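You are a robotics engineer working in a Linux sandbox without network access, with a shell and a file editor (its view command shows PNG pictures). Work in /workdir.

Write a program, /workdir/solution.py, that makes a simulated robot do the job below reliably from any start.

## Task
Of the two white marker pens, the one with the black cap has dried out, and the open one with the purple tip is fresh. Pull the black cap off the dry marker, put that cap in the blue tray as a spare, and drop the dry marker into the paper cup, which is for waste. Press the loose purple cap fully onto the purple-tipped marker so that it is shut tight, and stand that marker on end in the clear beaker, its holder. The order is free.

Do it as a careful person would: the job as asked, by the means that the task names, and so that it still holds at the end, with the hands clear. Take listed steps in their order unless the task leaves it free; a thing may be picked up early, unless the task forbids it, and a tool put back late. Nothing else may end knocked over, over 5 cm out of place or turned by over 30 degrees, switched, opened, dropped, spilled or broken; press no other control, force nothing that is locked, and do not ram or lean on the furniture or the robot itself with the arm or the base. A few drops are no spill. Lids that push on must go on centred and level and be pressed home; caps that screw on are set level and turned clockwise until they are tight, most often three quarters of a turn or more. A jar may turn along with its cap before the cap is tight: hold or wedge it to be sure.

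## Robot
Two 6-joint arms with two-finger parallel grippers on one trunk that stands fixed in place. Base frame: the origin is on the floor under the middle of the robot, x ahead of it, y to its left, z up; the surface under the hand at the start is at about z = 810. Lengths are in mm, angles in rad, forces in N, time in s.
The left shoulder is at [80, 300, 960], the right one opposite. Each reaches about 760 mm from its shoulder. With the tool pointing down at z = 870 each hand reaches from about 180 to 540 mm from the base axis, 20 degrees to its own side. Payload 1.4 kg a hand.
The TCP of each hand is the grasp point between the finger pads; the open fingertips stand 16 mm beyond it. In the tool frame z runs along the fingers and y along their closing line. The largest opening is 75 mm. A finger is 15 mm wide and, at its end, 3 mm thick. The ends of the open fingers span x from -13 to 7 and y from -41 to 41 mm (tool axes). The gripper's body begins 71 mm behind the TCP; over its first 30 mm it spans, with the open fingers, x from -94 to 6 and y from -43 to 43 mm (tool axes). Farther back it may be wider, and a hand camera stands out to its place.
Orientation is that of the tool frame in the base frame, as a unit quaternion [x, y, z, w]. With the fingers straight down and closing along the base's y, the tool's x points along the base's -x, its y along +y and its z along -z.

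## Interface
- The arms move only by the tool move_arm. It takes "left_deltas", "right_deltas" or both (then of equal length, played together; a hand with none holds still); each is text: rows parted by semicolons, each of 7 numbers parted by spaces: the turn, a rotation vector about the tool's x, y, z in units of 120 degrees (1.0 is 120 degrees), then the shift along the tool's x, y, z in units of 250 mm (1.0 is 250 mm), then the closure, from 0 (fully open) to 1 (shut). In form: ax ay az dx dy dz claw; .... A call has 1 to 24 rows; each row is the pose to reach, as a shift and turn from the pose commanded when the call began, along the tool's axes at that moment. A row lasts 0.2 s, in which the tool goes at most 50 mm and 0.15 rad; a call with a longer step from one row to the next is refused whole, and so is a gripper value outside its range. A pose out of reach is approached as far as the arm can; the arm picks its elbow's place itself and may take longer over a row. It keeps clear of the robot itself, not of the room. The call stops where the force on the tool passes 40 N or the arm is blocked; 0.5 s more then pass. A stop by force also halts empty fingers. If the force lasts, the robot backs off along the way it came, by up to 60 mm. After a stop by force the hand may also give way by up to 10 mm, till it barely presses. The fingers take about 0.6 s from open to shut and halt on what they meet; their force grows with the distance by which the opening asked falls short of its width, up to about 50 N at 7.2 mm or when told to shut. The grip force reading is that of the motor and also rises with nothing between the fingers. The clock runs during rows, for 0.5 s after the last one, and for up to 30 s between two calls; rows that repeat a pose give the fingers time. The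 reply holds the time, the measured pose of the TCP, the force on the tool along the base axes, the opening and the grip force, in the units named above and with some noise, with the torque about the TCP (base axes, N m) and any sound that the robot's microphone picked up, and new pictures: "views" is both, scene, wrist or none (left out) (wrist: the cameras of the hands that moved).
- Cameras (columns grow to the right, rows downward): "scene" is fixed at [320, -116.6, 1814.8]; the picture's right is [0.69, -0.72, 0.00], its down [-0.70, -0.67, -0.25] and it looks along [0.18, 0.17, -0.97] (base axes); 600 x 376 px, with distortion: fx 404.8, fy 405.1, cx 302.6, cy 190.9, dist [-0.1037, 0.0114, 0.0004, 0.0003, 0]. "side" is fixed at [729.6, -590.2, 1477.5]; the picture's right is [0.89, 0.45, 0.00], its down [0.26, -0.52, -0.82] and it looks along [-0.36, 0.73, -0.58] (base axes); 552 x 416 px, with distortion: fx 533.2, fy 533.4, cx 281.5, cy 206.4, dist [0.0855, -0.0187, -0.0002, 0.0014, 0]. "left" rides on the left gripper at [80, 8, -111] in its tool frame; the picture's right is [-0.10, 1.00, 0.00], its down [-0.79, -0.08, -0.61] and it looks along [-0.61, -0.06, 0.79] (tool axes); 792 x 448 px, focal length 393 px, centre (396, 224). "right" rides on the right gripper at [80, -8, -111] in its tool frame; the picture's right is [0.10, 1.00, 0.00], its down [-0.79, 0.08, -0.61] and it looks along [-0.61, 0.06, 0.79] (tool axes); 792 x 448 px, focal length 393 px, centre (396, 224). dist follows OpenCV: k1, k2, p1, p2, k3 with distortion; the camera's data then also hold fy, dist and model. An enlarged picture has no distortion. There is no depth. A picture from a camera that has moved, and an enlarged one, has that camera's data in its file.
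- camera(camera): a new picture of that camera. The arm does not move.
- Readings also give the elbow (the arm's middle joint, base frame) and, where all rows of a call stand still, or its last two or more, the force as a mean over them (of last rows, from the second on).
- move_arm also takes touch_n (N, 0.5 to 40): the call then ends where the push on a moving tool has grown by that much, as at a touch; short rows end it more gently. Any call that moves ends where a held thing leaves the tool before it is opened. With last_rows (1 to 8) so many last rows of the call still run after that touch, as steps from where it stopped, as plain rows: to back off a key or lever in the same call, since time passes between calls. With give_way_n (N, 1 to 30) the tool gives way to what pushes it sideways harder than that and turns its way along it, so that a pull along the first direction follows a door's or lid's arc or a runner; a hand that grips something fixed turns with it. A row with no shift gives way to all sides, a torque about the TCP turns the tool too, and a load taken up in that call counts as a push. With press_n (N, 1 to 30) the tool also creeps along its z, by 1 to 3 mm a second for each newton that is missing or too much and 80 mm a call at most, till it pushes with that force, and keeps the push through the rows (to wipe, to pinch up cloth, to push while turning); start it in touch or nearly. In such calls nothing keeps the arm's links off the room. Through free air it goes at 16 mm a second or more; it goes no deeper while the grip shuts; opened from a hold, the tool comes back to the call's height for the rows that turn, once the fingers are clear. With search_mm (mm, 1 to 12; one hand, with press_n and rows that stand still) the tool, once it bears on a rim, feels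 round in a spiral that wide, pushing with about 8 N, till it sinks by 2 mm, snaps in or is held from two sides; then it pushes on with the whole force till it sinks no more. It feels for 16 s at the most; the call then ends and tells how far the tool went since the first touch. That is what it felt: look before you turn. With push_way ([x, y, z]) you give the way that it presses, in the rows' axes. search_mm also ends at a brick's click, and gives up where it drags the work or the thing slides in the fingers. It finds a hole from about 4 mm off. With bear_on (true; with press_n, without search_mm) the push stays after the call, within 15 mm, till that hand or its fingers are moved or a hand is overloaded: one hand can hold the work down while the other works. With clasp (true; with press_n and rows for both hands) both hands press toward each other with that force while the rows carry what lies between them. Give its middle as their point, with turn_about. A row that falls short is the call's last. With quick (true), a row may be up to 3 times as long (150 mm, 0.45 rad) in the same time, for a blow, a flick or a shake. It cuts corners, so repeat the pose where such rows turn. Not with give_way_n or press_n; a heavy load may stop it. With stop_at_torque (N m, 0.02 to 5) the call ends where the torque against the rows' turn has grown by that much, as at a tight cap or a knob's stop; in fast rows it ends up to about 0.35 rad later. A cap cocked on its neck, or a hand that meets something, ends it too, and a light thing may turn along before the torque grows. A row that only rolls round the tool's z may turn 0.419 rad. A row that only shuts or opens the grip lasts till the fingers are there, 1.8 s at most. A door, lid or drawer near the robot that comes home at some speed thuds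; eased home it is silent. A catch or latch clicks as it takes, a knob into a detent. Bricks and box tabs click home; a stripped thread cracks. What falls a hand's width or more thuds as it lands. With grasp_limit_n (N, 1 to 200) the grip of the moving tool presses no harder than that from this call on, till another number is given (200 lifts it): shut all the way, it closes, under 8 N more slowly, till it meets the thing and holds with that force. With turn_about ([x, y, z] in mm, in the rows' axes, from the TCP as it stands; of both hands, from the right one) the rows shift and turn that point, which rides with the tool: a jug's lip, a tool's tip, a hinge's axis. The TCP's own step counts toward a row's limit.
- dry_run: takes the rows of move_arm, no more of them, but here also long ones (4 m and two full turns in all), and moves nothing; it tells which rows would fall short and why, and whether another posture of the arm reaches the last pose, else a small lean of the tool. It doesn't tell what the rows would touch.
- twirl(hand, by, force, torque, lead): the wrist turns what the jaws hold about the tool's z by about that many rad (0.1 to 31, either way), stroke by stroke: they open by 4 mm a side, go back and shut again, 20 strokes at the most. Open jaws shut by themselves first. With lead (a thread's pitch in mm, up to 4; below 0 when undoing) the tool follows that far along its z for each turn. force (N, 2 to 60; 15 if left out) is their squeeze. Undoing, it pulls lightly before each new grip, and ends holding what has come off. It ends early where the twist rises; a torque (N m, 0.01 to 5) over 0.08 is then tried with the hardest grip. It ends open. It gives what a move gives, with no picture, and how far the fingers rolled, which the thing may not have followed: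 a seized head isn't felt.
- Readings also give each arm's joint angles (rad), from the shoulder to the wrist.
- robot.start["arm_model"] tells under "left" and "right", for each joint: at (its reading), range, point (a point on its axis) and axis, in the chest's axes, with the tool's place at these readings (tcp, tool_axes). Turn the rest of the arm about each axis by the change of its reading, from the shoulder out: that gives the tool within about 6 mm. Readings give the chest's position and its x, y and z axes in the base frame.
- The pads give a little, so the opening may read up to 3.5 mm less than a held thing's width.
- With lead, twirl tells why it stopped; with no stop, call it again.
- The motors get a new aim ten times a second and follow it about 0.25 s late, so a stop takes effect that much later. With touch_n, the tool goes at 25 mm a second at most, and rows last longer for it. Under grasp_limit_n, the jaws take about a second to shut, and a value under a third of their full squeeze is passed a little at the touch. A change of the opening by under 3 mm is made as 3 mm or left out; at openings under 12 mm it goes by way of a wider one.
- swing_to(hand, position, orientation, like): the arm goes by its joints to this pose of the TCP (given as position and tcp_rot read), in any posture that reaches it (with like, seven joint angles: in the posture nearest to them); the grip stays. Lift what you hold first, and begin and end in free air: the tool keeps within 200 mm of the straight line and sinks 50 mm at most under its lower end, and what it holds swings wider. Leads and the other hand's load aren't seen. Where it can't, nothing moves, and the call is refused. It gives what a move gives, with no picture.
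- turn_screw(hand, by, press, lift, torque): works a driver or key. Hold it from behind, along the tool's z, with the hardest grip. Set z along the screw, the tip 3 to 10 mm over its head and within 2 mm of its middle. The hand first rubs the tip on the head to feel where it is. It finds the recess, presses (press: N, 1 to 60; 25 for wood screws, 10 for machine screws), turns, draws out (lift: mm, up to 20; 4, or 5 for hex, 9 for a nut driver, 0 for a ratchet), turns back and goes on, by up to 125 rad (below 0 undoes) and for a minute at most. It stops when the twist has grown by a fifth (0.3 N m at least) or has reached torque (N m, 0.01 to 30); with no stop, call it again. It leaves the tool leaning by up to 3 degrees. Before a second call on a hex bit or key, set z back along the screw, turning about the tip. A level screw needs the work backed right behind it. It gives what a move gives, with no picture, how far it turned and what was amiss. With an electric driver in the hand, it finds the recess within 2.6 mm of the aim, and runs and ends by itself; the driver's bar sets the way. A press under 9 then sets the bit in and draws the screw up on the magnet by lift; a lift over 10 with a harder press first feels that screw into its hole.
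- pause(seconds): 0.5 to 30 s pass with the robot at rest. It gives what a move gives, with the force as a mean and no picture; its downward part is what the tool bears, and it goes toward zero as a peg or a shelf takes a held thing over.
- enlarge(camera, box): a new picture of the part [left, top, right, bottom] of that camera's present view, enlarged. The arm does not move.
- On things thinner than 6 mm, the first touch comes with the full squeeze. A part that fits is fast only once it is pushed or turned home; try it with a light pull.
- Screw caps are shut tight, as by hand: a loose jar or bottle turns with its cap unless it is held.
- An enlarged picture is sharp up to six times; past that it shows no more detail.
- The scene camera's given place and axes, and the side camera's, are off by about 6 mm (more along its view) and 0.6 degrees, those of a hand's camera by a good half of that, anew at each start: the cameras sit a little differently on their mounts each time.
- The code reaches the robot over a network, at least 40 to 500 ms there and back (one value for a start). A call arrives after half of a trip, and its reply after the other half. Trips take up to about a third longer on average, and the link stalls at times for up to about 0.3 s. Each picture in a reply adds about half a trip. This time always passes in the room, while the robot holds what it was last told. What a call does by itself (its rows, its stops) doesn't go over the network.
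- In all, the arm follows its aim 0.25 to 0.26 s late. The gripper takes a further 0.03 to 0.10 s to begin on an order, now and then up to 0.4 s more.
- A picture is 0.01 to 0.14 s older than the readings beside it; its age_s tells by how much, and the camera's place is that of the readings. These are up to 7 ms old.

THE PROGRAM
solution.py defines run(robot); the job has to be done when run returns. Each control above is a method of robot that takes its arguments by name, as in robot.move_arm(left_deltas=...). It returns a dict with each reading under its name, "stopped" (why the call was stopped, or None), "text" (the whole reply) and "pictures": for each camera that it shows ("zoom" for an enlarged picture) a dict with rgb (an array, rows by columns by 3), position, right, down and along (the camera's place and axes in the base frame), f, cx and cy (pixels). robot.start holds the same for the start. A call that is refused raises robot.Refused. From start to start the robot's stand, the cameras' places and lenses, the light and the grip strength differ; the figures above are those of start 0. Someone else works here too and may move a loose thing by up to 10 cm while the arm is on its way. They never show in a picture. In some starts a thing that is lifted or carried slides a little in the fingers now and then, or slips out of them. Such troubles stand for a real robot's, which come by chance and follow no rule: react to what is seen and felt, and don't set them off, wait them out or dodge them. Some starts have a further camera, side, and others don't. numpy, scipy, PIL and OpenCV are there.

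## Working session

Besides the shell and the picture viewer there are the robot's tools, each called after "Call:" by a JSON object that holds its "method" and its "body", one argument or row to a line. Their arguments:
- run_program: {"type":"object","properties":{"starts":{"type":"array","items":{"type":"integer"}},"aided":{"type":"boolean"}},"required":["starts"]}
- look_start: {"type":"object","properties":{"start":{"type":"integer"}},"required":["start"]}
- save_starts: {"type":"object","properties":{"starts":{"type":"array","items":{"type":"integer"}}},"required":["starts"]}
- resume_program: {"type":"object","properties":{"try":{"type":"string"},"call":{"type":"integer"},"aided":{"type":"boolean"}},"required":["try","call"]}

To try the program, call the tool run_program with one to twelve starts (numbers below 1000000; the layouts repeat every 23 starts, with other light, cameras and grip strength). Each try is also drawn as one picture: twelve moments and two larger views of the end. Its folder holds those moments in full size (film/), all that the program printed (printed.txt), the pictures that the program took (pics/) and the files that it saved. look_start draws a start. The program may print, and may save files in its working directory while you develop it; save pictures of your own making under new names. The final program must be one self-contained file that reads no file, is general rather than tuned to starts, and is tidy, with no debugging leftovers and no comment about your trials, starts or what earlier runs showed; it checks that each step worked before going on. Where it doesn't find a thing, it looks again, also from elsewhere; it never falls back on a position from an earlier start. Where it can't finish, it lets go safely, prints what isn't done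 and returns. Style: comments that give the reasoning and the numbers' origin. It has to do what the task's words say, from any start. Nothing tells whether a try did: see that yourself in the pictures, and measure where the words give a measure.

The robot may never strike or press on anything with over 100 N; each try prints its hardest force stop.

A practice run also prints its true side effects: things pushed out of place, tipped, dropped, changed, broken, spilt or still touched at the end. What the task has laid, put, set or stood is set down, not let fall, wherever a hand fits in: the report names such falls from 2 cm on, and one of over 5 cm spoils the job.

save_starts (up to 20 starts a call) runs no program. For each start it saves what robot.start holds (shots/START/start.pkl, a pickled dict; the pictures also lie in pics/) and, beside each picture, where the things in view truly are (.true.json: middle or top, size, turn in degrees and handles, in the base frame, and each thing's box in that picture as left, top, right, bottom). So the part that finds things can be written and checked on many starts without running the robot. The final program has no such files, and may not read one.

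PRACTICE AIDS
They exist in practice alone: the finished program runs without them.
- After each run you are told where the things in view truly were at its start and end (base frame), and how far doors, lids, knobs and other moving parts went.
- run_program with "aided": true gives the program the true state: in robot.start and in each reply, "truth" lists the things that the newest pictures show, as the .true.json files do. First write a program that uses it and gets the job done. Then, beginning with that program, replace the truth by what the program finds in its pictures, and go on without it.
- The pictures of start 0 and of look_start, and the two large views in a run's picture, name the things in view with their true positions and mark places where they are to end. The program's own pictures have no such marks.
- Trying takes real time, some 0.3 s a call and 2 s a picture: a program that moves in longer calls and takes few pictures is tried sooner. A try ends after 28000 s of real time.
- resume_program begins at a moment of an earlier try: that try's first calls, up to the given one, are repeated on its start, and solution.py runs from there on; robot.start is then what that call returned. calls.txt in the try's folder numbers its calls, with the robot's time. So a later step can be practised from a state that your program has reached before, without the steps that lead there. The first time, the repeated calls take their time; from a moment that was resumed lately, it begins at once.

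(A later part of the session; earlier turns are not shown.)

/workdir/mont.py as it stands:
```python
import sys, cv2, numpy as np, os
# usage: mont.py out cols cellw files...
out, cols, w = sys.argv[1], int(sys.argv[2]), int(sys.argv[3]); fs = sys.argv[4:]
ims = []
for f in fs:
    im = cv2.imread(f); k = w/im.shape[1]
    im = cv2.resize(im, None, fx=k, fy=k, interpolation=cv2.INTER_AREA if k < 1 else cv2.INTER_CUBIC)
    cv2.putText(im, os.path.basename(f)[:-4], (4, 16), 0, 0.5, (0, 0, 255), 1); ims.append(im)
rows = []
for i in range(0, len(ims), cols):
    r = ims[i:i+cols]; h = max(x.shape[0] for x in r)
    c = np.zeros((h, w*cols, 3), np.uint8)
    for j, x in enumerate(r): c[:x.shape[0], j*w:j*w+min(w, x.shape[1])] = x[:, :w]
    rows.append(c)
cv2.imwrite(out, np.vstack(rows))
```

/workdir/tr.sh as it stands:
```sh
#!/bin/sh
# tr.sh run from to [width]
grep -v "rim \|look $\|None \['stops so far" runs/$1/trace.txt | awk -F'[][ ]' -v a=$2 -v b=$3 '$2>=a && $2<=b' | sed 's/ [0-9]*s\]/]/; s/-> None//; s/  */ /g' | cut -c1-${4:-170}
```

Call:
{"method": "run_program", "body": {
  "starts": [9,11,12,13,14,15,16,17],
  "aided": true
}}

```text
start 9: the program ran to its end; ended at 1124 s after 554 calls; force stops 0; side effects: none; picture: runs/048_start9/film.png
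truly, at the start (base frame, mm): marker middle [470.0, 161.0, 819.0], turned 0.0 degrees; paper cup middle [620.0, 110.0, 866.0], turned 0.0 degrees; marker middle [500.0, -89.0, 819.0], turned 0.0 degrees; beaker middle [560.0, -170.0, 875.0], turned 0.0 degrees; parts tray middle [550.0, 430.0, 845.0], turned 90.0 degrees; experiment module middle [590.0, -390.0, 860.0], turned 0.0 degrees; marker cap middle [470.0, 108.0, 819.0], turned 0.0 degrees; marker cap middle [460.0, 70.0, 831.0], turned 0.0 degrees; first desk right drawer middle [542.0, -230.0, 691.0], slid to 0.0 (shut 0.0, open 320.0); first desk left drawer middle [542.0, 370.0, 691.0], slid to 0.0 (shut 0.0, open 320.0); first power console direct voltage knob middle [751.0, -280.0, 930.0], turned to 0.0 degrees (shut 0.0, open 240.0); first power console voltage knob middle [751.0, 330.0, 925.0], turned to -0.0 degrees (shut 0.0, open 228.0); first power console direct current switch middle [755.0, -180.0, 910.0], turned to -7.0 degrees (shut -7.0, open 7.0); first power console start button middle [755.0, 522.0, 890.0], slid to -0.0 (shut 0.0, open 3.0)
truly, at the end (base frame, mm): marker middle [621.0, 111.0, 867.0], turned -36.0 degrees; paper cup middle [619.0, 108.0, 866.0], turned 0.0 degrees; marker middle [653.0, -169.0, 888.0], turned -33.0 degrees; beaker middle [645.0, -169.0, 875.0], turned 1.0 degrees; parts tray middle [550.0, 430.0, 845.0], turned 90.0 degrees; marker cap middle [551.0, 429.0, 823.0], turned 90.0 degrees; fuse holder middle [459.0, -347.0, 680.0], turned -90.0 degrees; experiment module middle [590.0, -390.0, 860.0], turned 0.0 degrees
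truly, parts that move: first desk right drawer slides from 0 (shut) to 320 (open) mm: 0 at the start, 0 to 0 on the way, 0 at the end; first desk left drawer slides from 0 (shut) to 320 (open) mm: 0 at the start, 0 to 0 on the way, 0 at the end; first power console direct voltage knob turns from 0 (shut) to 240 (open) degrees: 0 at the start, 0 to 0 on the way, 0 at the end; first power console voltage knob turns from 0 (shut) to 228 (open) degrees: -0 at the start, -0 to -0 on the way, -0 at the end; first power console direct current switch turns from -7 (shut) to 7 (open) degrees: -7 at the start, -7 to -7 on the way, -7 at the end; first power console start button slides from 0 (shut) to 3 (open) mm: -0 at the start, -0 to -0 on the way, -0 at the end; first reverse contactor plunger slides from 0 (shut) to 5 (open) mm: -0 at the start, -0 to -0 on the way, -0 at the end; first contactor module stop button slides from 0 (shut) to 3 (open) mm: -0 at the start, -0 to -0 on the way, -0 at the end
[57] STALE black marker [470. 153. 819.] believed at [475. 208. 819.]
[76] STALE cup [618. 109. 922.] believed at [546.  90. 922.]
[119] STALE purple marker [500. -89. 819.] believed at [ 538. -161.  819.]
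[140] STALE cup [619. 109. 922.] believed at [564. 104. 922.]
[211] FAKE short 2
[215] Setback: a move ended early: out of reach
[251] FAKE short 2
[554] The purple marker is in the beaker.
[554] The black cap is in the tray.
[554] The black marker is in the cup.

start 11: the program ran to its end; ended at 461 s after 266 calls; force stops 0; side effects: none; picture: runs/048_start11/film.png
truly, at the start (base frame, mm): marker middle [420.0, 161.0, 819.0], turned 0.0 degrees; paper cup middle [570.0, 110.0, 866.0], turned 0.0 degrees; marker middle [450.0, -89.0, 819.0], turned 0.0 degrees; beaker middle [510.0, -170.0, 875.0], turned 0.0 degrees; experiment module middle [540.0, -390.0, 860.0], turned 0.0 degrees; first desk right drawer middle [492.0, -230.0, 691.0], slid to 0.0 (shut 0.0, open 320.0); marker cap middle [420.0, 108.0, 819.0], turned 0.0 degrees; parts tray middle [500.0, 430.0, 845.0], turned 90.0 degrees; marker cap middle [410.0, 70.0, 831.0], turned 0.0 degrees; first desk left drawer middle [492.0, 370.0, 691.0], slid to 0.0 (shut 0.0, open 320.0); first power console direct voltage knob middle [701.0, -280.0, 930.0], turned to 0.0 degrees (shut 0.0, open 240.0); first power console direct current switch middle [705.0, -180.0, 910.0], turned to -7.0 degrees (shut -7.0, open 7.0); first power console voltage knob middle [701.0, 330.0, 925.0], turned to -0.0 degrees (shut 0.0, open 228.0)
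truly, at the end (base frame, mm): marker middle [554.0, 102.0, 872.0], turned -37.0 degrees; paper cup middle [571.0, 110.0, 866.0], turned 0.0 degrees; marker middle [508.0, -166.0, 873.0], turned -61.0 degrees; beaker middle [510.0, -170.0, 875.0], turned 0.0 degrees; parts tray middle [500.0, 430.0, 845.0], turned 90.0 degrees; marker cap middle [504.0, 426.0, 823.0], turned 179.0 degrees; experiment module middle [540.0, -390.0, 860.0], turned 0.0 degrees; first desk left drawer middle [492.0, 370.0, 691.0], slid to 0.0 (shut 0.0, open 320.0)
truly, parts that move: first desk right drawer slides from 0 (shut) to 320 (open) mm: 0 at the start, 0 to 0 on the way, 0 at the end; first desk left drawer slides from 0 (shut) to 320 (open) mm: 0 at the start, 0 to 0 on the way, 0 at the end; first power console direct voltage knob turns from 0 (shut) to 240 (open) degrees: 0 at the start, 0 to 0 on the way, 0 at the end; first power console direct current switch turns from -7 (shut) to 7 (open) degrees: -7 at the start, -7 to -7 on the way, -7 at the end; first power console voltage knob turns from 0 (shut) to 228 (open) degrees: -0 at the start, -0 to -0 on the way, -0 at the end; first power console start button slides from 0 (shut) to 3 (open) mm: -0 at the start, -0 to -0 on the way, -0 at the end; first reverse contactor plunger slides from 0 (shut) to 5 (open) mm: -0 at the start, -0 to -0 on the way, -0 at the end; first contactor module stop button slides from 0 (shut) to 3 (open) mm: -0 at the start, -0 to -0 on the way, -0 at the end
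[16] FAKE short 1
[57] STALE tray [506. 432. 880.] believed at [563. 498. 880.]
[103] STALE beaker [ 510. -170.  940.] believed at [ 585. -122.  940.]
[128] FAKE short 2
[148] STALE cup [569. 110. 922.] believed at [527. 166. 922.]
[203] STALE cup [569. 110. 922.] believed at [497. 149. 922.]
[208] FAKE short 1
[266] The purple marker is in the beaker.
[266] The black cap is in the tray.
[266] The black marker is in the cup.

start 12: the program ran to its end; ended at 558 s after 361 calls; force stops 0; side effects: none; picture: runs/048_start12/film.png
truly, at the start (base frame, mm): marker middle [470.0, 161.0, 819.0], turned 0.0 degrees; paper cup middle [620.0, 110.0, 866.0], turned 0.0 degrees; marker middle [500.0, -89.0, 819.0], turned 0.0 degrees; beaker middle [560.0, -170.0, 875.0], turned 0.0 degrees; parts tray middle [550.0, 430.0, 845.0], turned 90.0 degrees; experiment module middle [590.0, -390.0, 860.0], turned 0.0 degrees; marker cap middle [470.0, 108.0, 819.0], turned 0.0 degrees; marker cap middle [460.0, 70.0, 831.0], turned 0.0 degrees; first desk left drawer middle [542.0, 370.0, 691.0], slid to 0.0 (shut 0.0, open 320.0); first desk right drawer middle [542.0, -230.0, 691.0], slid to 0.0 (shut 0.0, open 320.0); first power console voltage knob middle [751.0, 330.0, 925.0], turned to -0.0 degrees (shut 0.0, open 228.0); first power console direct voltage knob middle [751.0, -280.0, 930.0], turned to 0.0 degrees (shut 0.0, open 240.0); first power console direct current switch middle [755.0, -180.0, 910.0], turned to -7.0 degrees (shut -7.0, open 7.0); first power console start button middle [755.0, 522.0, 890.0], slid to -0.0 (shut 0.0, open 3.0)
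truly, at the end (base frame, mm): marker middle [429.0, 1.0, 819.0], turned -26.0 degrees; paper cup middle [620.0, 110.0, 866.0], turned 0.0 degrees; marker middle [567.0, -179.0, 873.0], turned -62.0 degrees; beaker middle [560.0, -170.0, 875.0], turned 0.0 degrees; parts tray middle [550.0, 430.0, 845.0], turned 90.0 degrees; marker cap middle [557.0, 433.0, 823.0], turned -88.0 degrees; fuse holder middle [459.0, -347.0, 680.0], turned -90.0 degrees
truly, parts that move: first desk left drawer slides from 0 (shut) to 320 (open) mm: 0 at the start, 0 to 0 on the way, 0 at the end; first desk right drawer slides from 0 (shut) to 320 (open) mm: 0 at the start, 0 to 0 on the way, 0 at the end; first power console voltage knob turns from 0 (shut) to 228 (open) degrees: -0 at the start, -0 to -0 on the way, -0 at the end; first power console direct voltage knob turns from 0 (shut) to 240 (open) degrees: 0 at the start, 0 to 0 on the way, 0 at the end; first power console direct current switch turns from -7 (shut) to 7 (open) degrees: -7 at the start, -7 to -7 on the way, -7 at the end; first power console start button slides from 0 (shut) to 3 (open) mm: -0 at the start, -0 to -0 on the way, -0 at the end; first contactor module stop button slides from 0 (shut) to 3 (open) mm: -0 at the start, -0 to -0 on the way, -0 at the end; first reverse contactor plunger slides from 0 (shut) to 5 (open) mm: -0 at the start, -0 to -0 on the way, -0 at the end
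[23] FAKE short 1
[59] STALE purple cap [459.  70. 831.] believed at [538.  29. 831.]
[72] Setback: the purple cap is no longer where it was
[75] FAKE short 1
[101] STALE cup [620. 110. 922.] believed at [666. 198. 922.]
[128] STALE beaker [ 559. -171.  940.] believed at [ 610. -197.  940.]
[162] FAKE short 2
[182] Setback: the beaker is no longer where it was
[209] STALE cup [619. 109. 922.] believed at [565.  47. 922.]
[249] FAKE short 2
[256] Setback: the black cap did not come off
[278] Setback: no place to lay the black marker
[280] Setback: no place to lay the black marker
[284] Setback: no place to lay the black marker
[286] Setback: no place to lay the black marker
[288] Setback: no place to lay the black marker
[290] Setback: no place to lay the black marker
[292] Setback: no place to lay the black marker
[294] Setback: no place to lay the black marker
[294] Setback: no place to lay the black marker
[361] The purple marker is in the beaker.
[361] The black cap is in the tray.
[361] NOT DONE: the black marker is not seen in the cup.

start 13: the program ran to its end; ended at 782 s after 441 calls; force stops 0; side effects: none; picture: runs/048_start13/film.png
truly, at the start (base frame, mm): marker middle [420.0, 111.0, 819.0], turned 0.0 degrees; paper cup middle [570.0, 60.0, 866.0], turned 0.0 degrees; marker middle [450.0, -139.0, 819.0], turned 0.0 degrees; beaker middle [510.0, -220.0, 875.0], turned 0.0 degrees; parts tray middle [500.0, 380.0, 845.0], turned 90.0 degrees; first desk right drawer middle [492.0, -280.0, 691.0], slid to 0.0 (shut 0.0, open 320.0); first desk left drawer middle [492.0, 320.0, 691.0], slid to 0.0 (shut 0.0, open 320.0); experiment module middle [540.0, -440.0, 860.0], turned 0.0 degrees; marker cap middle [420.0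, 58.0, 819.0], turned 0.0 degrees; marker cap middle [410.0, 20.0, 831.0], turned 0.0 degrees; first power console voltage knob middle [701.0, 280.0, 925.0], turned to -0.0 degrees (shut 0.0, open 228.0); first power console direct voltage knob middle [701.0, -330.0, 930.0], turned to 0.0 degrees (shut 0.0, open 240.0); first power console direct current switch middle [705.0, -230.0, 910.0], turned to -7.0 degrees (shut -7.0, open 7.0); first power console start button middle [705.0, 472.0, 890.0], slid to -0.0 (shut 0.0, open 3.0)
truly, at the end (base frame, mm): marker middle [578.0, 76.0, 872.0], turned -5.0 degrees; paper cup middle [569.0, 59.0, 866.0], turned 0.0 degrees; marker middle [511.0, -220.0, 873.0], turned 47.0 degrees; beaker middle [510.0, -220.0, 875.0], turned 0.0 degrees; parts tray middle [500.0, 380.0, 845.0], turned 90.0 degrees; experiment module middle [540.0, -440.0, 860.0], turned 0.0 degrees; marker cap middle [501.0, 387.0, 823.0], turned 90.0 degrees; fuse holder middle [409.0, -397.0, 680.0], turned -90.0 degrees; marker cap middle [511.0, -220.0, 926.0], turned 12.0 degrees
truly, parts that move: first desk right drawer slides from 0 (shut) to 320 (open) mm: 0 at the start, 0 to 0 on the way, 0 at the end; first desk left drawer slides from 0 (shut) to 320 (open) mm: 0 at the start, 0 to 0 on the way, 0 at the end; first power console voltage knob turns from 0 (shut) to 228 (open) degrees: -0 at the start, -0 to -0 on the way, -0 at the end; first power console direct voltage knob turns from 0 (shut) to 240 (open) degrees: 0 at the start, 0 to 0 on the way, 0 at the end; first power console direct current switch turns from -7 (shut) to 7 (open) degrees: -7 at the start, -7 to -7 on the way, -7 at the end; first power console start button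 slides from 0 (shut) to 3 (open) mm: -0 at the start, -0 to -0 on the way, -0 at the end; first reverse contactor plunger slides from 0 (shut) to 5 (open) mm: -0 at the start, -0 to -0 on the way, -0 at the end; first forward contactor plunger slides from 0 (shut) to 5 (open) mm: -0 at the start, -0 to -0 on the way, -0 at the end
[76] STALE beaker [ 512. -218.  940.] believed at [ 583. -175.  940.]
[131] FAKE short 2
[134] FAKE short 2
[136] Setback: a move ended early: out of reach
[159] FAKE short 2
[165] FAKE short 2
[170] Setback: a move ended early: out of reach
[226] STALE cup [569.  62. 922.] believed at [596. 136. 922.]
[277] STALE beaker [ 513. -219.  940.] believed at [ 438. -237.  940.]
[285] Setback: the beaker is no longer where it was
[334] Setback: the black marker slipped out of the fingers
[363] STALE cup [570.  63. 922.] believed at [505.  21. 922.]
[409] Setback: the cup is no longer where it was
[441] The purple marker is in the beaker.
[441] The black cap is in the tray.
[441] The black marker is in the cup.

start 14: the program ran to its end; ended at 612 s after 311 calls; force stops 0; side effects: none; picture: runs/048_start14/film.png
truly, at the start (base frame, mm): marker middle [370.0, 211.0, 819.0], turned 0.0 degrees; paper cup middle [520.0, 160.0, 866.0], turned 0.0 degrees; marker middle [400.0, -39.0, 819.0], turned 0.0 degrees; beaker middle [460.0, -120.0, 875.0], turned 0.0 degrees; marker cap middle [370.0, 158.0, 819.0], turned 0.0 degrees; marker cap middle [360.0, 120.0, 831.0], turned 0.0 degrees; experiment module middle [490.0, -340.0, 860.0], turned 0.0 degrees; parts tray middle [450.0, 480.0, 845.0], turned 90.0 degrees; first desk left drawer middle [442.0, 420.0, 691.0], slid to 0.0 (shut 0.0, open 320.0); first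 desk right drawer middle [442.0, -180.0, 691.0], slid to 0.0 (shut 0.0, open 320.0); first power console voltage knob middle [651.0, 380.0, 925.0], turned to -0.0 degrees (shut 0.0, open 228.0); first power console direct voltage knob middle [651.0, -230.0, 930.0], turned to 0.0 degrees (shut 0.0, open 240.0); first power console start button middle [655.0, 572.0, 890.0], slid to -0.0 (shut 0.0, open 3.0); first power console direct current switch middle [655.0, -130.0, 910.0], turned to -7.0 degrees (shut -7.0, open 7.0); first power console stop button middle [655.0, 630.0, 890.0], slid to -0.0 (shut 0.0, open 3.0)
truly, at the end (base frame, mm): marker middle [528.0, 171.0, 871.0], turned -32.0 degrees; paper cup middle [519.0, 160.0, 866.0], turned 0.0 degrees; marker middle [463.0, -117.0, 873.0], turned -19.0 degrees; beaker middle [460.0, -120.0, 875.0], turned 0.0 degrees; parts tray middle [450.0, 480.0, 845.0], turned 90.0 degrees; marker cap middle [453.0, 474.0, 823.0], turned -180.0 degrees; experiment module middle [490.0, -340.0, 860.0], turned 0.0 degrees; first desk left drawer middle [442.0, 420.0, 691.0], slid to 0.0 (shut 0.0, open 320.0)
truly, parts that move: first desk left drawer slides from 0 (shut) to 320 (open) mm: 0 at the start, 0 to 0 on the way, 0 at the end; first desk right drawer slides from 0 (shut) to 320 (open) mm: 0 at the start, 0 to 0 on the way, 0 at the end; first power console voltage knob turns from 0 (shut) to 228 (open) degrees: -0 at the start, -0 to -0 on the way, -0 at the end; first power console direct voltage knob turns from 0 (shut) to 240 (open) degrees: 0 at the start, 0 to 0 on the way, 0 at the end; first power console start button slides from 0 (shut) to 3 (open) mm: -0 at the start, -0 to -0 on the way, -0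 at the end; first power console direct current switch turns from -7 (shut) to 7 (open) degrees: -7 at the start, -7 to -7 on the way, -7 at the end; first power console stop button slides from 0 (shut) to 3 (open) mm: -0 at the start, -0 to -0 on the way, -0 at the end; first resistance box tens knob turns from 0 (shut) to 270 (open) degrees: 0 at the start, 0 to 0 on the way, 0 at the end
[56] STALE purple cap [359. 121. 831.] believed at [367.  38. 831.]
[68] Setback: the purple cap is no longer where it was
[118] STALE beaker [ 462. -121.  940.] believed at [ 509. -142.  940.]
[154] FAKE short 2
[167] STALE beaker [ 509. -142.  940.] believed at [ 549. -106.  940.]
[177] Setback: the beaker is no longer where it was
[207] STALE black marker [369. 204. 819.] believed at [355. 112. 819.]
[217] Setback: the black marker is no longer where it was
[257] FAKE short 2
[311] The purple marker is in the beaker.
[311] The black cap is in the tray.
[311] The black marker is in the cup.

start 15: the program ran to its end; ended at 557 s after 298 calls; force stops 0; side effects: none; picture: runs/048_start15/film.png
truly, at the start (base frame, mm): marker middle [420.0, 161.0, 819.0], turned 0.0 degrees; paper cup middle [570.0, 110.0, 866.0], turned 0.0 degrees; marker middle [450.0, -89.0, 819.0], turned 0.0 degrees; beaker middle [510.0, -170.0, 875.0], turned 0.0 degrees; experiment module middle [540.0, -390.0, 860.0], turned 0.0 degrees; first desk right drawer middle [492.0, -230.0, 691.0], slid to 0.0 (shut 0.0, open 320.0); marker cap middle [420.0, 108.0, 819.0], turned 0.0 degrees; parts tray middle [500.0, 430.0, 845.0], turned 90.0 degrees; marker cap middle [410.0, 70.0, 831.0], turned 0.0 degrees; first desk left drawer middle [492.0, 370.0, 691.0],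 slid to 0.0 (shut 0.0, open 320.0); first power console direct voltage knob middle [701.0, -280.0, 930.0], turned to 0.0 degrees (shut 0.0, open 240.0); first power console direct current switch middle [705.0, -180.0, 910.0], turned to -7.0 degrees (shut -7.0, open 7.0); first power console voltage knob middle [701.0, 330.0, 925.0], turned to -0.0 degrees (shut 0.0, open 228.0)
truly, at the end (base frame, mm): marker middle [579.0, 122.0, 872.0], turned -22.0 degrees; paper cup middle [569.0, 109.0, 866.0], turned 0.0 degrees; marker middle [510.0, -174.0, 873.0], turned 44.0 degrees; beaker middle [510.0, -170.0, 875.0], turned 0.0 degrees; parts tray middle [500.0, 430.0, 845.0], turned 90.0 degrees; marker cap middle [508.0, 437.0, 823.0], turned 90.0 degrees; experiment module middle [540.0, -390.0, 860.0], turned 0.0 degrees; first desk left drawer middle [492.0, 370.0, 691.0], slid to 0.0 (shut 0.0, open 320.0)
truly, parts that move: first desk right drawer slides from 0 (shut) to 320 (open) mm: 0 at the start, 0 to 0 on the way, 0 at the end; first desk left drawer slides from 0 (shut) to 320 (open) mm: 0 at the start, 0 to 0 on the way, 0 at the end; first power console direct voltage knob turns from 0 (shut) to 240 (open) degrees: 0 at the start, 0 to 0 on the way, 0 at the end; first power console direct current switch turns from -7 (shut) to 7 (open) degrees: -7 at the start, -7 to -7 on the way, -7 at the end; first power console voltage knob turns from 0 (shut) to 228 (open) degrees: -0 at the start, -0 to -0 on the way, -0 at the end; first contactor module stop button slides from 0 (shut) to 3 (open) mm: -0 at the start, -0 to -0 on the way, -0 at the end; first reverse contactor plunger slides from 0 (shut) to 5 (open) mm: -0 at the start, -0 to -0 on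 the way, -0 at the end; first power console start button slides from 0 (shut) to 3 (open) mm: -0 at the start, -0 to -0 on the way, -0 at the end
[17] FAKE short 1
[55] STALE purple cap [410.  70. 831.] believed at [427.  11. 831.]
[67] Setback: the purple cap is no longer where it was
[125] FAKE short 1
[172] FAKE short 2
[249] FAKE short 2
[268] STALE beaker [ 509. -171.  940.] believed at [517. -78. 940.]
[298] The purple marker is in the beaker.
[298] The black cap is in the tray.
[298] The black marker is in the cup.

start 16: the program ran to its end; ended at 664 s after 323 calls; force stops 0; side effects: none; picture: runs/048_start16/film.png
truly, at the start (base frame, mm): marker middle [370.0, 161.0, 819.0], turned 0.0 degrees; paper cup middle [520.0, 110.0, 866.0], turned 0.0 degrees; marker middle [400.0, -89.0, 819.0], turned 0.0 degrees; beaker middle [460.0, -170.0, 875.0], turned 0.0 degrees; parts tray middle [450.0, 430.0, 845.0], turned 90.0 degrees; marker cap middle [370.0, 108.0, 819.0], turned 0.0 degrees; experiment module middle [490.0, -390.0, 860.0], turned 0.0 degrees; first desk left drawer middle [442.0, 370.0, 691.0], slid to 0.0 (shut 0.0, open 320.0); marker cap middle [360.0, 70.0, 831.0], turned 0.0 degrees; first desk right drawer middle [442.0, -230.0, 691.0], slid to 0.0 (shut 0.0, open 320.0); first power console voltage knob middle [651.0, 330.0, 925.0], turned to -0.0 degrees (shut 0.0, open 228.0); first power console start button middle [655.0, 522.0, 890.0], slid to -0.0 (shut 0.0, open 3.0); first power console direct voltage knob middle [651.0, -280.0, 930.0], turned to 0.0 degrees (shut 0.0, open 240.0); first power console direct current switch middle [655.0, -180.0, 910.0], turned to -7.0 degrees (shut -7.0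, open 7.0); first power console stop button middle [655.0, 580.0, 890.0], slid to -0.0 (shut 0.0, open 3.0); first power console emergency stop button middle [630.0, 645.0, 890.0], slid to 0.0 (shut 0.0, open 8.0)
truly, at the end (base frame, mm): marker middle [594.0, 52.0, 872.0], turned -37.0 degrees; paper cup middle [578.0, 43.0, 866.0], turned -3.0 degrees; marker middle [470.0, -181.0, 873.0], turned -24.0 degrees; beaker middle [468.0, -178.0, 875.0], turned -2.0 degrees; parts tray middle [450.0, 430.0, 845.0], turned 90.0 degrees; marker cap middle [451.0, 430.0, 823.0], turned -180.0 degrees; experiment module middle [490.0, -390.0, 860.0], turned 0.0 degrees; first desk left drawer middle [442.0, 370.0, 691.0], slid to 0.0 (shut 0.0, open 320.0); marker cap middle [470.0, -181.0, 926.0], turned 17.0 degrees
truly, parts that move: first desk left drawer slides from 0 (shut) to 320 (open) mm: 0 at the start, 0 to 0 on the way, 0 at the end; first desk right drawer slides from 0 (shut) to 320 (open) mm: 0 at the start, 0 to 0 on the way, 0 at the end; first power console voltage knob turns from 0 (shut) to 228 (open) degrees: -0 at the start, -0 to -0 on the way, -0 at the end; first power console start button slides from 0 (shut) to 3 (open) mm: -0 at the start, -0 to -0 on the way, -0 at the end; first power console direct voltage knob turns from 0 (shut) to 240 (open) degrees: 0 at the start, 0 to 0 on the way, 0 at the end; first power console direct current switch turns from -7 (shut) to 7 (open) degrees: -7 at the start, -7 to -7 on the way, -7 at the end; first power console stop button slides from 0 (shut) to 3 (open) mm: -0 at the start, -0 to -0 on the way, -0 at the end; first power console emergency stop button slides from 0 (shut) to 8 (open) mm: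 0 at the start, 0 to 0 on the way, 0 at the end
[56] STALE cup [518. 110. 922.] believed at [563.  51. 922.]
[74] STALE beaker [ 458. -171.  940.] believed at [ 520. -115.  940.]
[87] Setback: a hand is held back by something
[119] STALE cup [577.  44. 922.] believed at [598. -19. 922.]
[124] FAKE short 1
[143] FAKE short 2
[148] Setback: a move ended early: out of reach
[166] FAKE short 1
[182] FAKE short 2
[202] STALE cup [577.  44. 922.] believed at [511.  54. 922.]
[323] The purple marker is in the beaker.
[323] The black cap is in the tray.
[323] The black marker is in the cup.

start 17: the program ran to its end; ended at 761 s after 387 calls; force stops 0; side effects: none; picture: runs/048_start17/film.png
truly, at the start (base frame, mm): marker middle [370.0, 161.0, 819.0], turned 0.0 degrees; paper cup middle [520.0, 110.0, 866.0], turned 0.0 degrees; marker middle [400.0, -89.0, 819.0], turned 0.0 degrees; beaker middle [460.0, -170.0, 875.0], turned 0.0 degrees; parts tray middle [450.0, 430.0, 845.0], turned 90.0 degrees; experiment module middle [490.0, -390.0, 860.0], turned 0.0 degrees; marker cap middle [370.0, 108.0, 819.0], turned 0.0 degrees; first desk left drawer middle [442.0, 370.0, 691.0], slid to 0.0 (shut 0.0, open 320.0); marker cap middle [360.0, 70.0, 831.0], turned 0.0 degrees; first desk right drawer middle [442.0, -230.0, 691.0], slid to 0.0 (shut 0.0, open 320.0); first power console voltage knob middle [651.0, 330.0, 925.0], turned to -0.0 degrees (shut 0.0, open 228.0); first power console start button middle [655.0, 522.0, 890.0], slid to -0.0 (shut 0.0, open 3.0); first power console direct voltage knob middle [651.0, -280.0, 930.0], turned to 0.0 degrees (shut 0.0, open 240.0); first power console direct current switch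 middle [655.0, -180.0, 910.0], turned to -7.0 degrees (shut -7.0, open 7.0); first power console stop button middle [655.0, 580.0, 890.0], slid to -0.0 (shut 0.0, open 3.0); first power console emergency stop button middle [630.0, 645.0, 890.0], slid to 0.0 (shut 0.0, open 8.0)
truly, at the end (base frame, mm): marker middle [535.0, 120.0, 872.0], turned -86.0 degrees; paper cup middle [520.0, 110.0, 866.0], turned 0.0 degrees; marker middle [460.0, -168.0, 873.0], turned 9.0 degrees; beaker middle [460.0, -170.0, 875.0], turned 0.0 degrees; parts tray middle [450.0, 430.0, 845.0], turned 90.0 degrees; marker cap middle [454.0, 425.0, 823.0], turned 180.0 degrees; experiment module middle [490.0, -390.0, 860.0], turned 0.0 degrees; first desk left drawer middle [442.0, 370.0, 691.0], slid to 0.0 (shut 0.0, open 320.0); marker cap middle [460.0, -168.0, 926.0], turned -41.0 degrees
truly, parts that move: first desk left drawer slides from 0 (shut) to 320 (open) mm: 0 at the start, 0 to 0 on the way, 0 at the end; first desk right drawer slides from 0 (shut) to 320 (open) mm: 0 at the start, 0 to 0 on the way, 0 at the end; first power console voltage knob turns from 0 (shut) to 228 (open) degrees: -0 at the start, -0 to -0 on the way, -0 at the end; first power console start button slides from 0 (shut) to 3 (open) mm: -0 at the start, -0 to -0 on the way, -0 at the end; first power console direct voltage knob turns from 0 (shut) to 240 (open) degrees: 0 at the start, 0 to 0 on the way, 0 at the end; first power console direct current switch turns from -7 (shut) to 7 (open) degrees: -7 at the start, -7 to -7 on the way, -7 at the end; first power console stop button slides from 0 (shut) to 3 (open) mm: -0 at the start, -0 to -0 on the way, -0 at the end; first power console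 emergency stop button slides from 0 (shut) to 8 (open) mm: 0 at the start, 0 to 0 on the way, 0 at the end
[130] FAKE short 2
[135] Setback: a move ended early: out of reach
[173] FAKE short 2
[178] Setback: a move ended early: out of reach
[188] FAKE short 1
[203] STALE cup [521. 110. 922.] believed at [488.  71. 922.]
[265] FAKE short 2
[272] STALE cup [520. 109. 922.] believed at [560.  76. 922.]
[323] STALE cup [520. 109. 922.] believed at [506. 194. 922.]
[342] STALE cup [506. 194. 922.] believed at [562. 191. 922.]
[387] The purple marker is in the beaker.
[387] The black cap is in the tray.
[387] The black marker is in the cup.
```

```bash
cd /workdir; ./tr.sh 048_start12 240 300 210 | grep -v "plan_grasps\|route n\|find_tray" | head -60
```

```text
[242] travel right T[456. -81.4 999.5] z[ 0.69 0.71 -0.1 ] x[-0.68 0.61 -0.41] off 1.2
[247] grip right 0 16.9 [465.61 -37.36 983.59]
[247] uncap 
[248] drive -0.00 -3.00 -> 5.75 aside [ 3.2 -0.7 0.5] ang 1.1 F [ 1.4 2.4 -3.4] [-2.1 -0.1 0.6]
[249] PRINT FAKE short 2
[249] drive 3.50 -5.00 !! a move ended early: out of reach
[250] drive 1.75 -2.50 -> 5.10 aside [ 1.6 -0.6 -0.7] ang 0.7 F [-2.5 0.2 -2. ] [-4.1 1.4 -2.9]
[251] drive -0.00 0 -> 0.96 aside [-0.5 0.1 0. ] ang 0.1 F [-3.9 -1.2 2. ] [ 2.3 -1.4 -1.2]
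[251] pull -> False 
[251] untangle 
[252] drive 0.96 -3.00 -> 6.10 aside [ 2.5 -0.6 0.4] ang 0.8 F [ 3.9 4.7 -4.1] [-0.9 -4.6 2.4]
[253] drive 4.46 -5.00 -> 7.24 aside [ 3. -0.9 -0.1] ang 0.9 F [ 4.2 7.7 -4.7] [-4.1 -1.9 0.7]
[254] drive 5.86 -7.00 -> 8.40 aside [ 3.5 -1.1 -0.3] ang 1.1 F [ 5.6 9.4 -5.8] [-4.4 -4.6 2.3]
[255] drive 7.26 -9.00 -> 9.55 aside [ 4.3 -1.2 0. ] ang 1.2 F [ 5.7 10.1 -4.9] [-2. -7.4 2.9]
[256] TEXT None ['heard: pop']
[256] drive 8.66 -11.00 -> 104.14 aside [32.9 -2.5 20. ] ang 16.7 F [ 2.8 1.2 -4.3] [ 1.6 -0.3 1.7]
[256] pull -> True 
[256] /uncap !! the black cap did not come off
[256] PRINT Setback: the black cap did not come off
[256] recover 
[257] resync left astray False
[258] resync right astray False
[259] /look cup:[619. 109. 922.] beaker:[ 559. -171. 940.] tray:[551. 434. 880.] [ 90. 124.] fit#56
[259] plan_laying left black cap [-22.4 0. 5.1] [0.98 0. 0.17] [3: [551. 434.5 880. ] .. [512.38 424.09 880. ]] 813.00 tray -> [5: T[546.5 434.5 839.7] z[ 0.37 -0. -0.93] x[-0.93 0. -0.37] .. T[531.7 424.8 839.
[259] deliver left [2: T[546.5 434.5 934.7] z[ 0.37 -0. -0.93] x[-0.93 0. -0.37] .. T[546.5 434.5 839.7] z[ 0.37 -0. -0.93] x[-0.93 0. -0.37]]
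[259] stand_by right
[263] travel left T[546.5 434.5 934.7] z[ 0.37 -0. -0.93] x[-0.93 0. -0.37] off 2.1
[264] tray_unmoved scene -> True 
[265] tray_unmoved left -> True 
[273] lower left 22 [547.91 435.3 838.19] lag [-0.07 -0.11 6.19] F [4.2 1.5 5.5]
[274] grip left 32.00 31.7 [547.61 434.91 838.99]
[276] travel left T[184. 511.1 975. ] z[ 0.09 0.15 -0.98] x[-0.49 -0.85 -0.17] off 2.6
[276] stand_by left
[278] occupied tray scene -> True 
[278] /look beaker:[ 559. -171. 940.] cup:[619. 109. 922.] tray:[552. 433. 880.] [126. 88.] fit#56
[278] plan_insertion right black marker [31.6 -0.9 68.1] [ 0.49 -0.03 0.87] cup 
[278] put_aside right
[278] plan_laying right black marker [31.6 -0.9 68.1] [ 0.49 -0.03 0.87] [14: [465.8 10. 810. ] .. [ 505.8 -120. 810. ]] 810.00 -> 
[278] /put_aside !! no place to lay the black marker
[278] PRINT Setback: no place to lay the black marker
[278] recover 
[280] /look beaker:[ 559. -171. 940.] cup:[619. 109. 922.] tray:[551. 433. 880.] [126. 90.] fit#56
[280] plan_insertion right black marker [31.6 -0.9 68.1] [ 0.49 -0.03 0.87] cup 
[280] put_aside right
[280] plan_laying right black marker [31.6 -0.9 68.1] [ 0.49 -0.03 0.87] [14: [465.8 10. 810. ] .. [ 505.8 -120. 810. ]] 810.00 -> 
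[280] /put_aside !! no place to lay the black marker
[280] PRINT Setback: no place to lay the black marker
[280] recover 
[284] /look beaker:[ 559. -171. 940.] cup:[619. 109. 922.] tray:[552. 433. 880.] [126. 88.] fit#56
[284] put_aside right
[284] plan_laying right black marker [31.6 -0.9 68.1] [ 0.49 -0.03 0.87] [14: [465.8 10. 810. ] .. [ 505.8 -120. 810. ]] 810.00 -> 
[284] /put_aside !! no place to lay the black marker
[284] PRINT Setback: no place to lay the black marker
[284] recover 
[286] /look beaker:[ 559. -171. 940.] cup:[619. 109. 922.] tray:[551. 433. 880.] [126. 90.] fit#56
[286] put_aside right
[286] plan_laying right black marker [31.6 -0.9 68.1] [ 0.49 -0.03 0.87] [14: [465.8 10. 810. ] .. [ 505.8 -120. 810. ]] 810.00 -> 
[286] /put_aside !! no place to lay the black marker
[286] PRINT Setback: no place to lay the black marker
[286] recover 
```

```bash
cd /workdir && cat tr2.sh; ./tr.sh 048_start9 50 554 150 | grep -v "plan_\|route n\|find_tray\|travel\|stand_by\|sight\|lower\|grip\|drive\|/look" | head -120
```

```text
#!/bin/sh
# tr2.sh run from to [width]: decisions only
./tr.sh $1 $2 $3 420 | grep -v "drive\|route n\|plan_insertion\|travel.*off\|sight.*->\|lower\|grip\|stand_by [lr]\|locate_held\|recover\|plan_meeting\|TRUE pick\|/pick\|TEXT\|\] gap" | sed 's/cup:\[[^]]*\]/C/; s/beaker:\[[^]]*\]/B/; s/tray:\[[^]]*\] \[[^]]*\]/T/; s/\(black\|purple\) \(marker\|cap\)://g; s/\[1: \(left\|right\) .. \(left\|right\)\]/\1/; s/\([0-9][0-9]\)\.[0-9]*/\1/g' | awk '!/plan_grasps/ || /-> $/' | cut -c1-${4:-150}
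[52] edges_within [619. 109. 922.] -> 188 
[54] edges_within [ 559. -170. 940.] -> 226 
[57] PRINT STALE black marker [470. 153. 819.] believed at [475. 208. 819.]
[57] pick purple cap [460.1 69.4 810. ] [-0. -0. 1.] grasp(right turn 180 lean 30 s 22 o 42)
[76] PRINT STALE cup [618. 109. 922.] believed at [546. 90. 922.]
[76] put_aside right
[99] pick purple cap [466.5 4.8 810. ] [-0. 0. 1.] grasp(right turn 165 lean 30 s 22 o 42)
[119] PRINT STALE purple marker [500. -89. 819.] believed at [ 538. -161. 819.]
[119] put_aside right
[140] PRINT STALE cup [619. 109. 922.] believed at [564. 104. 922.]
[140] pick purple cap [464.1 3.5 810. ] [-0. 0. 1.] grasp(left turn 105 lean 30 s 22 o 42)
[159] pick purple marker [ 500.4 -120.9 819. ] [ 0. -1. -0.] grasp(right turn 180 lean 0 s -42 o 42)
[187] bring_together right left
[193] shut False
[195] measure gap 62.7 aside [6.19 2.96 1.89] angle 2.1 fit#55
[199] measure gap 36.1 aside [-0.23 -0.09 -0.12] angle 8.0 fit#57
[203] measure gap 21.7 aside [ 0.22 0.44 -1.12] angle 8.6 fit#59
[211] PRINT FAKE short 2
[211] enter 0.00 !! a move ended early: out of reach
[211] untangle 
[215] pull -> True 
[215] /shut !! a move ended early: out of reach
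[215] PRINT Setback: a move ended early: out of reach
[215] recover 
[216] resync left astray False
[217] resync right astray False
[220] bring_together right left
[225] shut False
[227] measure gap 53.9 aside [-9.93 -4.87 1.64] angle 2.1 fit#61
[236] measure gap 35.8 aside [-0.14 -0.07 0.03] angle 8.0 fit#63
[243] measure gap 19.8 aside [-0.11 -0.06 -1.88] angle 7.5 fit#65
[251] PRINT FAKE short 2
[252] enter 0.00 -> True 
[254] TEXT None ['heard: snap']
[260] holds -> True 
[265] hand_over left right
[269] put_aside right
[270] resync left astray False
[274] resync right astray False
[290] relocate purple marker+ [494.5 23.9 819. ] [0.88 0.48 0. ]
[290] pick purple marker+ [494.5 23.9 819. ] [0.88 0.48 0. ] grasp(right turn 180 lean 10 s -68 o 42)
[315] put_aside right
[335] relocate purple marker+ [487.7 8. 819. ] [ 1. -0.01 0. ]
[335] pick purple marker+ [487.7 8. 819. ] [ 1. -0.01 0. ] grasp(left turn 180 lean 10 s -68 o 42)
[358] put_aside left
[376] relocate purple marker+ [481.1 7.7 819. ] [ 1. 0. -0.]
[376] pick purple marker+ [481.1 7.7 819. ] [ 1. 0. -0.] grasp(left turn 180 lean 10 s -68 o 42)
[396] put_aside left
[413] pick purple marker+ [484.4 -2.6 819. ] [ 0.87 -0.5 0. ] grasp(right turn 0 lean -20 s -76 o 42)
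[441] deliver right [12: T[ 636.3 -166.3 1089.5] z[ 0.9 -0.28 -0.34] x[-0.33 0.1 -0.94] .. T[ 636.3 -166.3 946.5] z[ 0.9 -0.28 -0.34] x[-0.33 0.1 -0.9
[446] locate_held right
[447] /locate_held purple marker+ [73.4 0. 36.4] [0.94 0. 0.34] fit#83
[447] confirm right beaker
[468] edges_within [ 645. -169. 940.] -> 514 
[468] occupied beaker scene -> True 
[469] pick black marker+ [470.3 128.8 818.8] [-0. -1. 0.] grasp(left turn 180 lean 10 s 24 o 42)
[489] take_barrel left -1
[502] uncap 
[507] TEXT None ['heard: pop']
[507] pull -> True 
[509] deliver left [2: T[554.8 434.5 930.2] z[ 0.37 -0. -0.93] x[-0.93 0. -0.37] .. T[554.8 434.5 835.2] z[ 0.37 -0. -0.93] x[-0.93 0. -0.37]]
[514] tray_unmoved scene -> True 
[515] tray_unmoved left -> True 
[528] occupied tray scene -> True 
[528] deliver right [11: T[ 595.9 92.1 1041.2] z[ 0.78 0.57 -0.26] x[-0.21 -0.15 -0.97] .. T[616.1 106.9 935.4] z[ 0.7 0.51 -0.49] x[-0.4 -0.29 -0.87]
[531] locate_held right
[532] /locate_held black marker [59.8 0. 38.3] [0.87 0. 0.5 ] fit#89
[532] confirm right cup
[549] edges_within [616. 107. 922.] -> 1028 
[549] occupied cup scene -> True 
[553] edges_within [616. 107. 922.] -> 1029 
[553] occupied cup scene -> True 
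[553] occupied tray scene -> True 
[554] edges_within [ 645. -169. 940.] -> 512 
[554] occupied beaker scene -> True 
[554] PRINT The purple marker is in the beaker.
[554] PRINT The black cap is in the tray.
[554] PRINT The black marker is in the cup.
```

```bash
cd /workdir && ./tr.sh 048_start16 72 100 210 | grep -v "plan_grasps\|find_tray" | head -40
```

```text
[74] /look black marker:black marker+ [367.7 129.9 819. ] [-0. -1. 0.] purple marker:purple marker [ 397.4 -121.1 819. ] [-0. -1. -0.] cup:[518. 110. 922.] beaker:[ 458. -171. 940.] tray:[452. 434. 880.] [ 87. 
[74] PRINT STALE beaker [ 458. -171. 940.] believed at [ 520. -115. 940.]
[74] pick purple marker [ 397.4 -121.1 819. ] [-0. -1. -0.] grasp(left turn 180 lean 10 s -68 o 42)
[74] stand_by right
[74] route n 5 from [362. 73. 891.] to [364. 76. 985.] xmin 362 zmax 985 low 893
[74] route n 20 from [364. 76. 985.] to [ 424. -293. 979.] xmin 364 zmax 985 low 952
[76] travel right T[ 419.2 -300. 993.4] z[ 0.27 0.42 -0.87] x[-0.46 -0.73 -0.5 ] off 2.7
[76] route n 35 from [198. 518. 975.] to [402. -56. 981.] xmin 198 zmax 1025 low 958
[78] travel left T[402.3 -55.9 981. ] z[ 0.14 -0.33 -0.93] x[ 0.04 0.94 -0.33] 20 off 1.2
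[80] route n 5 from [402. -56. 981.] to [397. -50. 878.] xmin 397 zmax 981 low 861
[81] travel left T[397.5 -50.3 878. ] z[-0. -0.17 -0.98] x[ 0. 0.98 -0.17] 3 off 2.2
[84] sight left purple marker [ 397.4 -121.1 819. ] [-0. -1. -0.] -> purple marker [ 393.8 -122.6 819. ] [-0.01 -1. 0. ] fit#38
[87] /pick !! a hand is held back by something
[87] PRINT Setback: a hand is held back by something
[87] recover 
[88] stand_by left
[88] route n 35 from [388. -42. 985.] to [197. 518. 975.] xmin 197 zmax 1003 low 958
[90] travel left T[196.8 518.4 975. ] z[ 0.09 0.15 -0.98] x[-0.49 -0.85 -0.17] off 1.2
[95] /look cup:[518. 110. 922.] beaker:[ 466. -179. 940.] tray:[452. 434. 880.] [ 87. 124.] black marker:black marker+ [367.7 129.9 819. ] [-0. -1. 0.] purple marker:purple marker [ 397.4 -120.4 819. ] [-0. -1.
[95] pick purple marker [ 397.4 -120.4 819. ] [-0. -1. 0.] grasp(left turn 180 lean 38 s -68 o 42)
[95] stand_by right
[95] route n 34 from [197. 518. 975.] to [403. -48. 979.] xmin 197 zmax 979 low 953
[97] travel left T[403.2 -47.6 979.1] z[ 0.12 -0.72 -0.68] x[ 0.11 0.69 -0.71] 20 off 1.5
[100] route n 5 from [403. -48. 979.] to [397. -43. 878.] xmin 397 zmax 979 low 861
```

```bash
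cd /workdir && ls runs/048_start16/pics | grep "scene.png" | head -12 | tr '\n' ' '; f=$(ls runs/048_start16/pics/*scene.png | sed -n 6,9p); python mont.py v/m.png 2 600 $f
```

```text
000_scene.png 007_scene.png 067_scene.png 078_scene.png 082_scene.png 091_scene.png 099_scene.png 102_scene.png 112_scene.png 120_scene.png 124_scene.png 140_scene.png 
```

View /workdir/v/m.png

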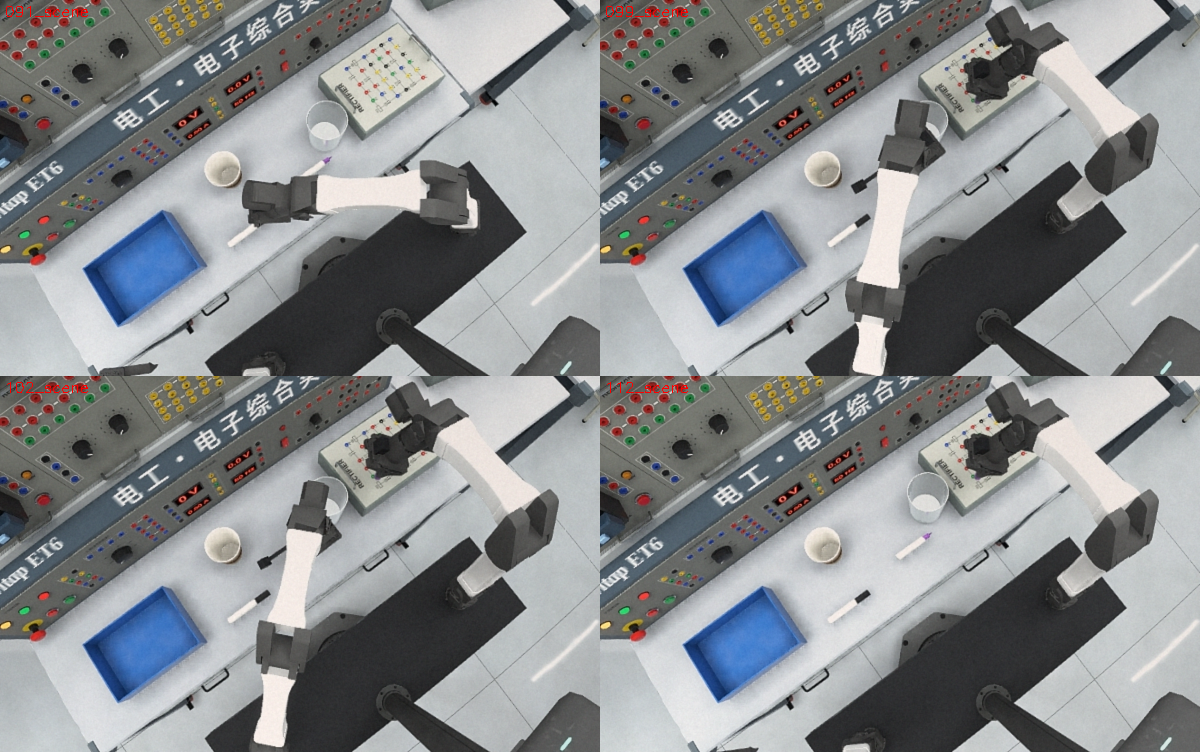

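```bash
cd /workdir && for f in $(grep -l "slipped out" runs/*/trace.txt); do if ! grep -q CHAOS $f; then echo "== $f"; grep -B4 "PRINT Setback.*slipped out" $f | grep -v "rim \|PRINT" | sed 's/  */ /g' | cut -c1-150; fi; done | head -90
```

```text
== runs/019_start4/trace.txt
[158 423s] plan_meeting right black marker [59.8 0. 38.3] [0.87 0. 0.5 ] left black cap [24. 0. 8.] [-1. 0. 0.] [417.73 10. 810. ] -1 -> right:T[381.9
[160 442s] TEXT stopped in row 7 (left hand): the held thing left the tool; the commanded pose is now the measured one ['heard: thud, thud, thud, thud
[161 443s] travel left T[412.9 41.5 957.1] z[ 0.21 -0.35 -0.91] x[-0.31 -0.91 0.28] !! the black marker slipped out of the fingers
[161 443s] /take_barrel !! the black marker slipped out of the fingers
== runs/023_start12/trace.txt
[209 616s] lower left 15 -> None [466.66 107.25 826.4 ] lag [ 0.68 -1.52 13.45] F [ 1.4 -1.7 4.8]
[210 618s] grip left 0 -> None 16.8 [464.77 106.77 826.13]
[211 623s] TEXT stopped in row 6 (left hand): the held thing left the tool; the commanded pose is now the measured one ['stopped in row 6 (left hand):
[212 624s] /pick !! the black marker slipped out of the fingers
== runs/040_start93/trace.txt
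[186 546s] lower left 15 -> None [415.94 58.94 827.38] lag [-0.93 0.51 6.13] F [1. 0.3 3.6]
[187 548s] grip left 0 -> None 17.1 [415.44 58.65 827.23]
[188 552s] TEXT stopped in row 5 (left hand): the held thing left the tool; the commanded pose is now the measured one ['stopped in row 5 (left hand):
[189 553s] /pick !! the black marker slipped out of the fingers
== runs/044_start4/trace.txt
[202 659s] lower left 15 -> None [417.51 48.5 831.02] lag [-0.01 -1.05 3.58] F [ 2.6 -0.3 4. ]
[203 662s] grip left 0 -> None 17.0 [415.21 48.8 830.76]
[204 665s] TEXT stopped in row 4 (left hand): the held thing left the tool; the commanded pose is now the measured one ['stopped in row 4 (left hand):
[205 666s] /pick !! the black marker slipped out of the fingers
== runs/048_start13/trace.txt
[332 1341s] lower left 15 -> None [420.35 60.43 824.83] lag [-0.95 0.38 4.62] F [-1.6 1. 3.7]
[333 1344s] grip left 0 -> None 16.8 [419.35 60.64 824.72]
[334 1349s] TEXT stopped in row 5 (left hand): the held thing left the tool; the commanded pose is now the measured one ['stopped in row 5 (left hand)
[334 1349s] /pick !! the black marker slipped out of the fingers
```

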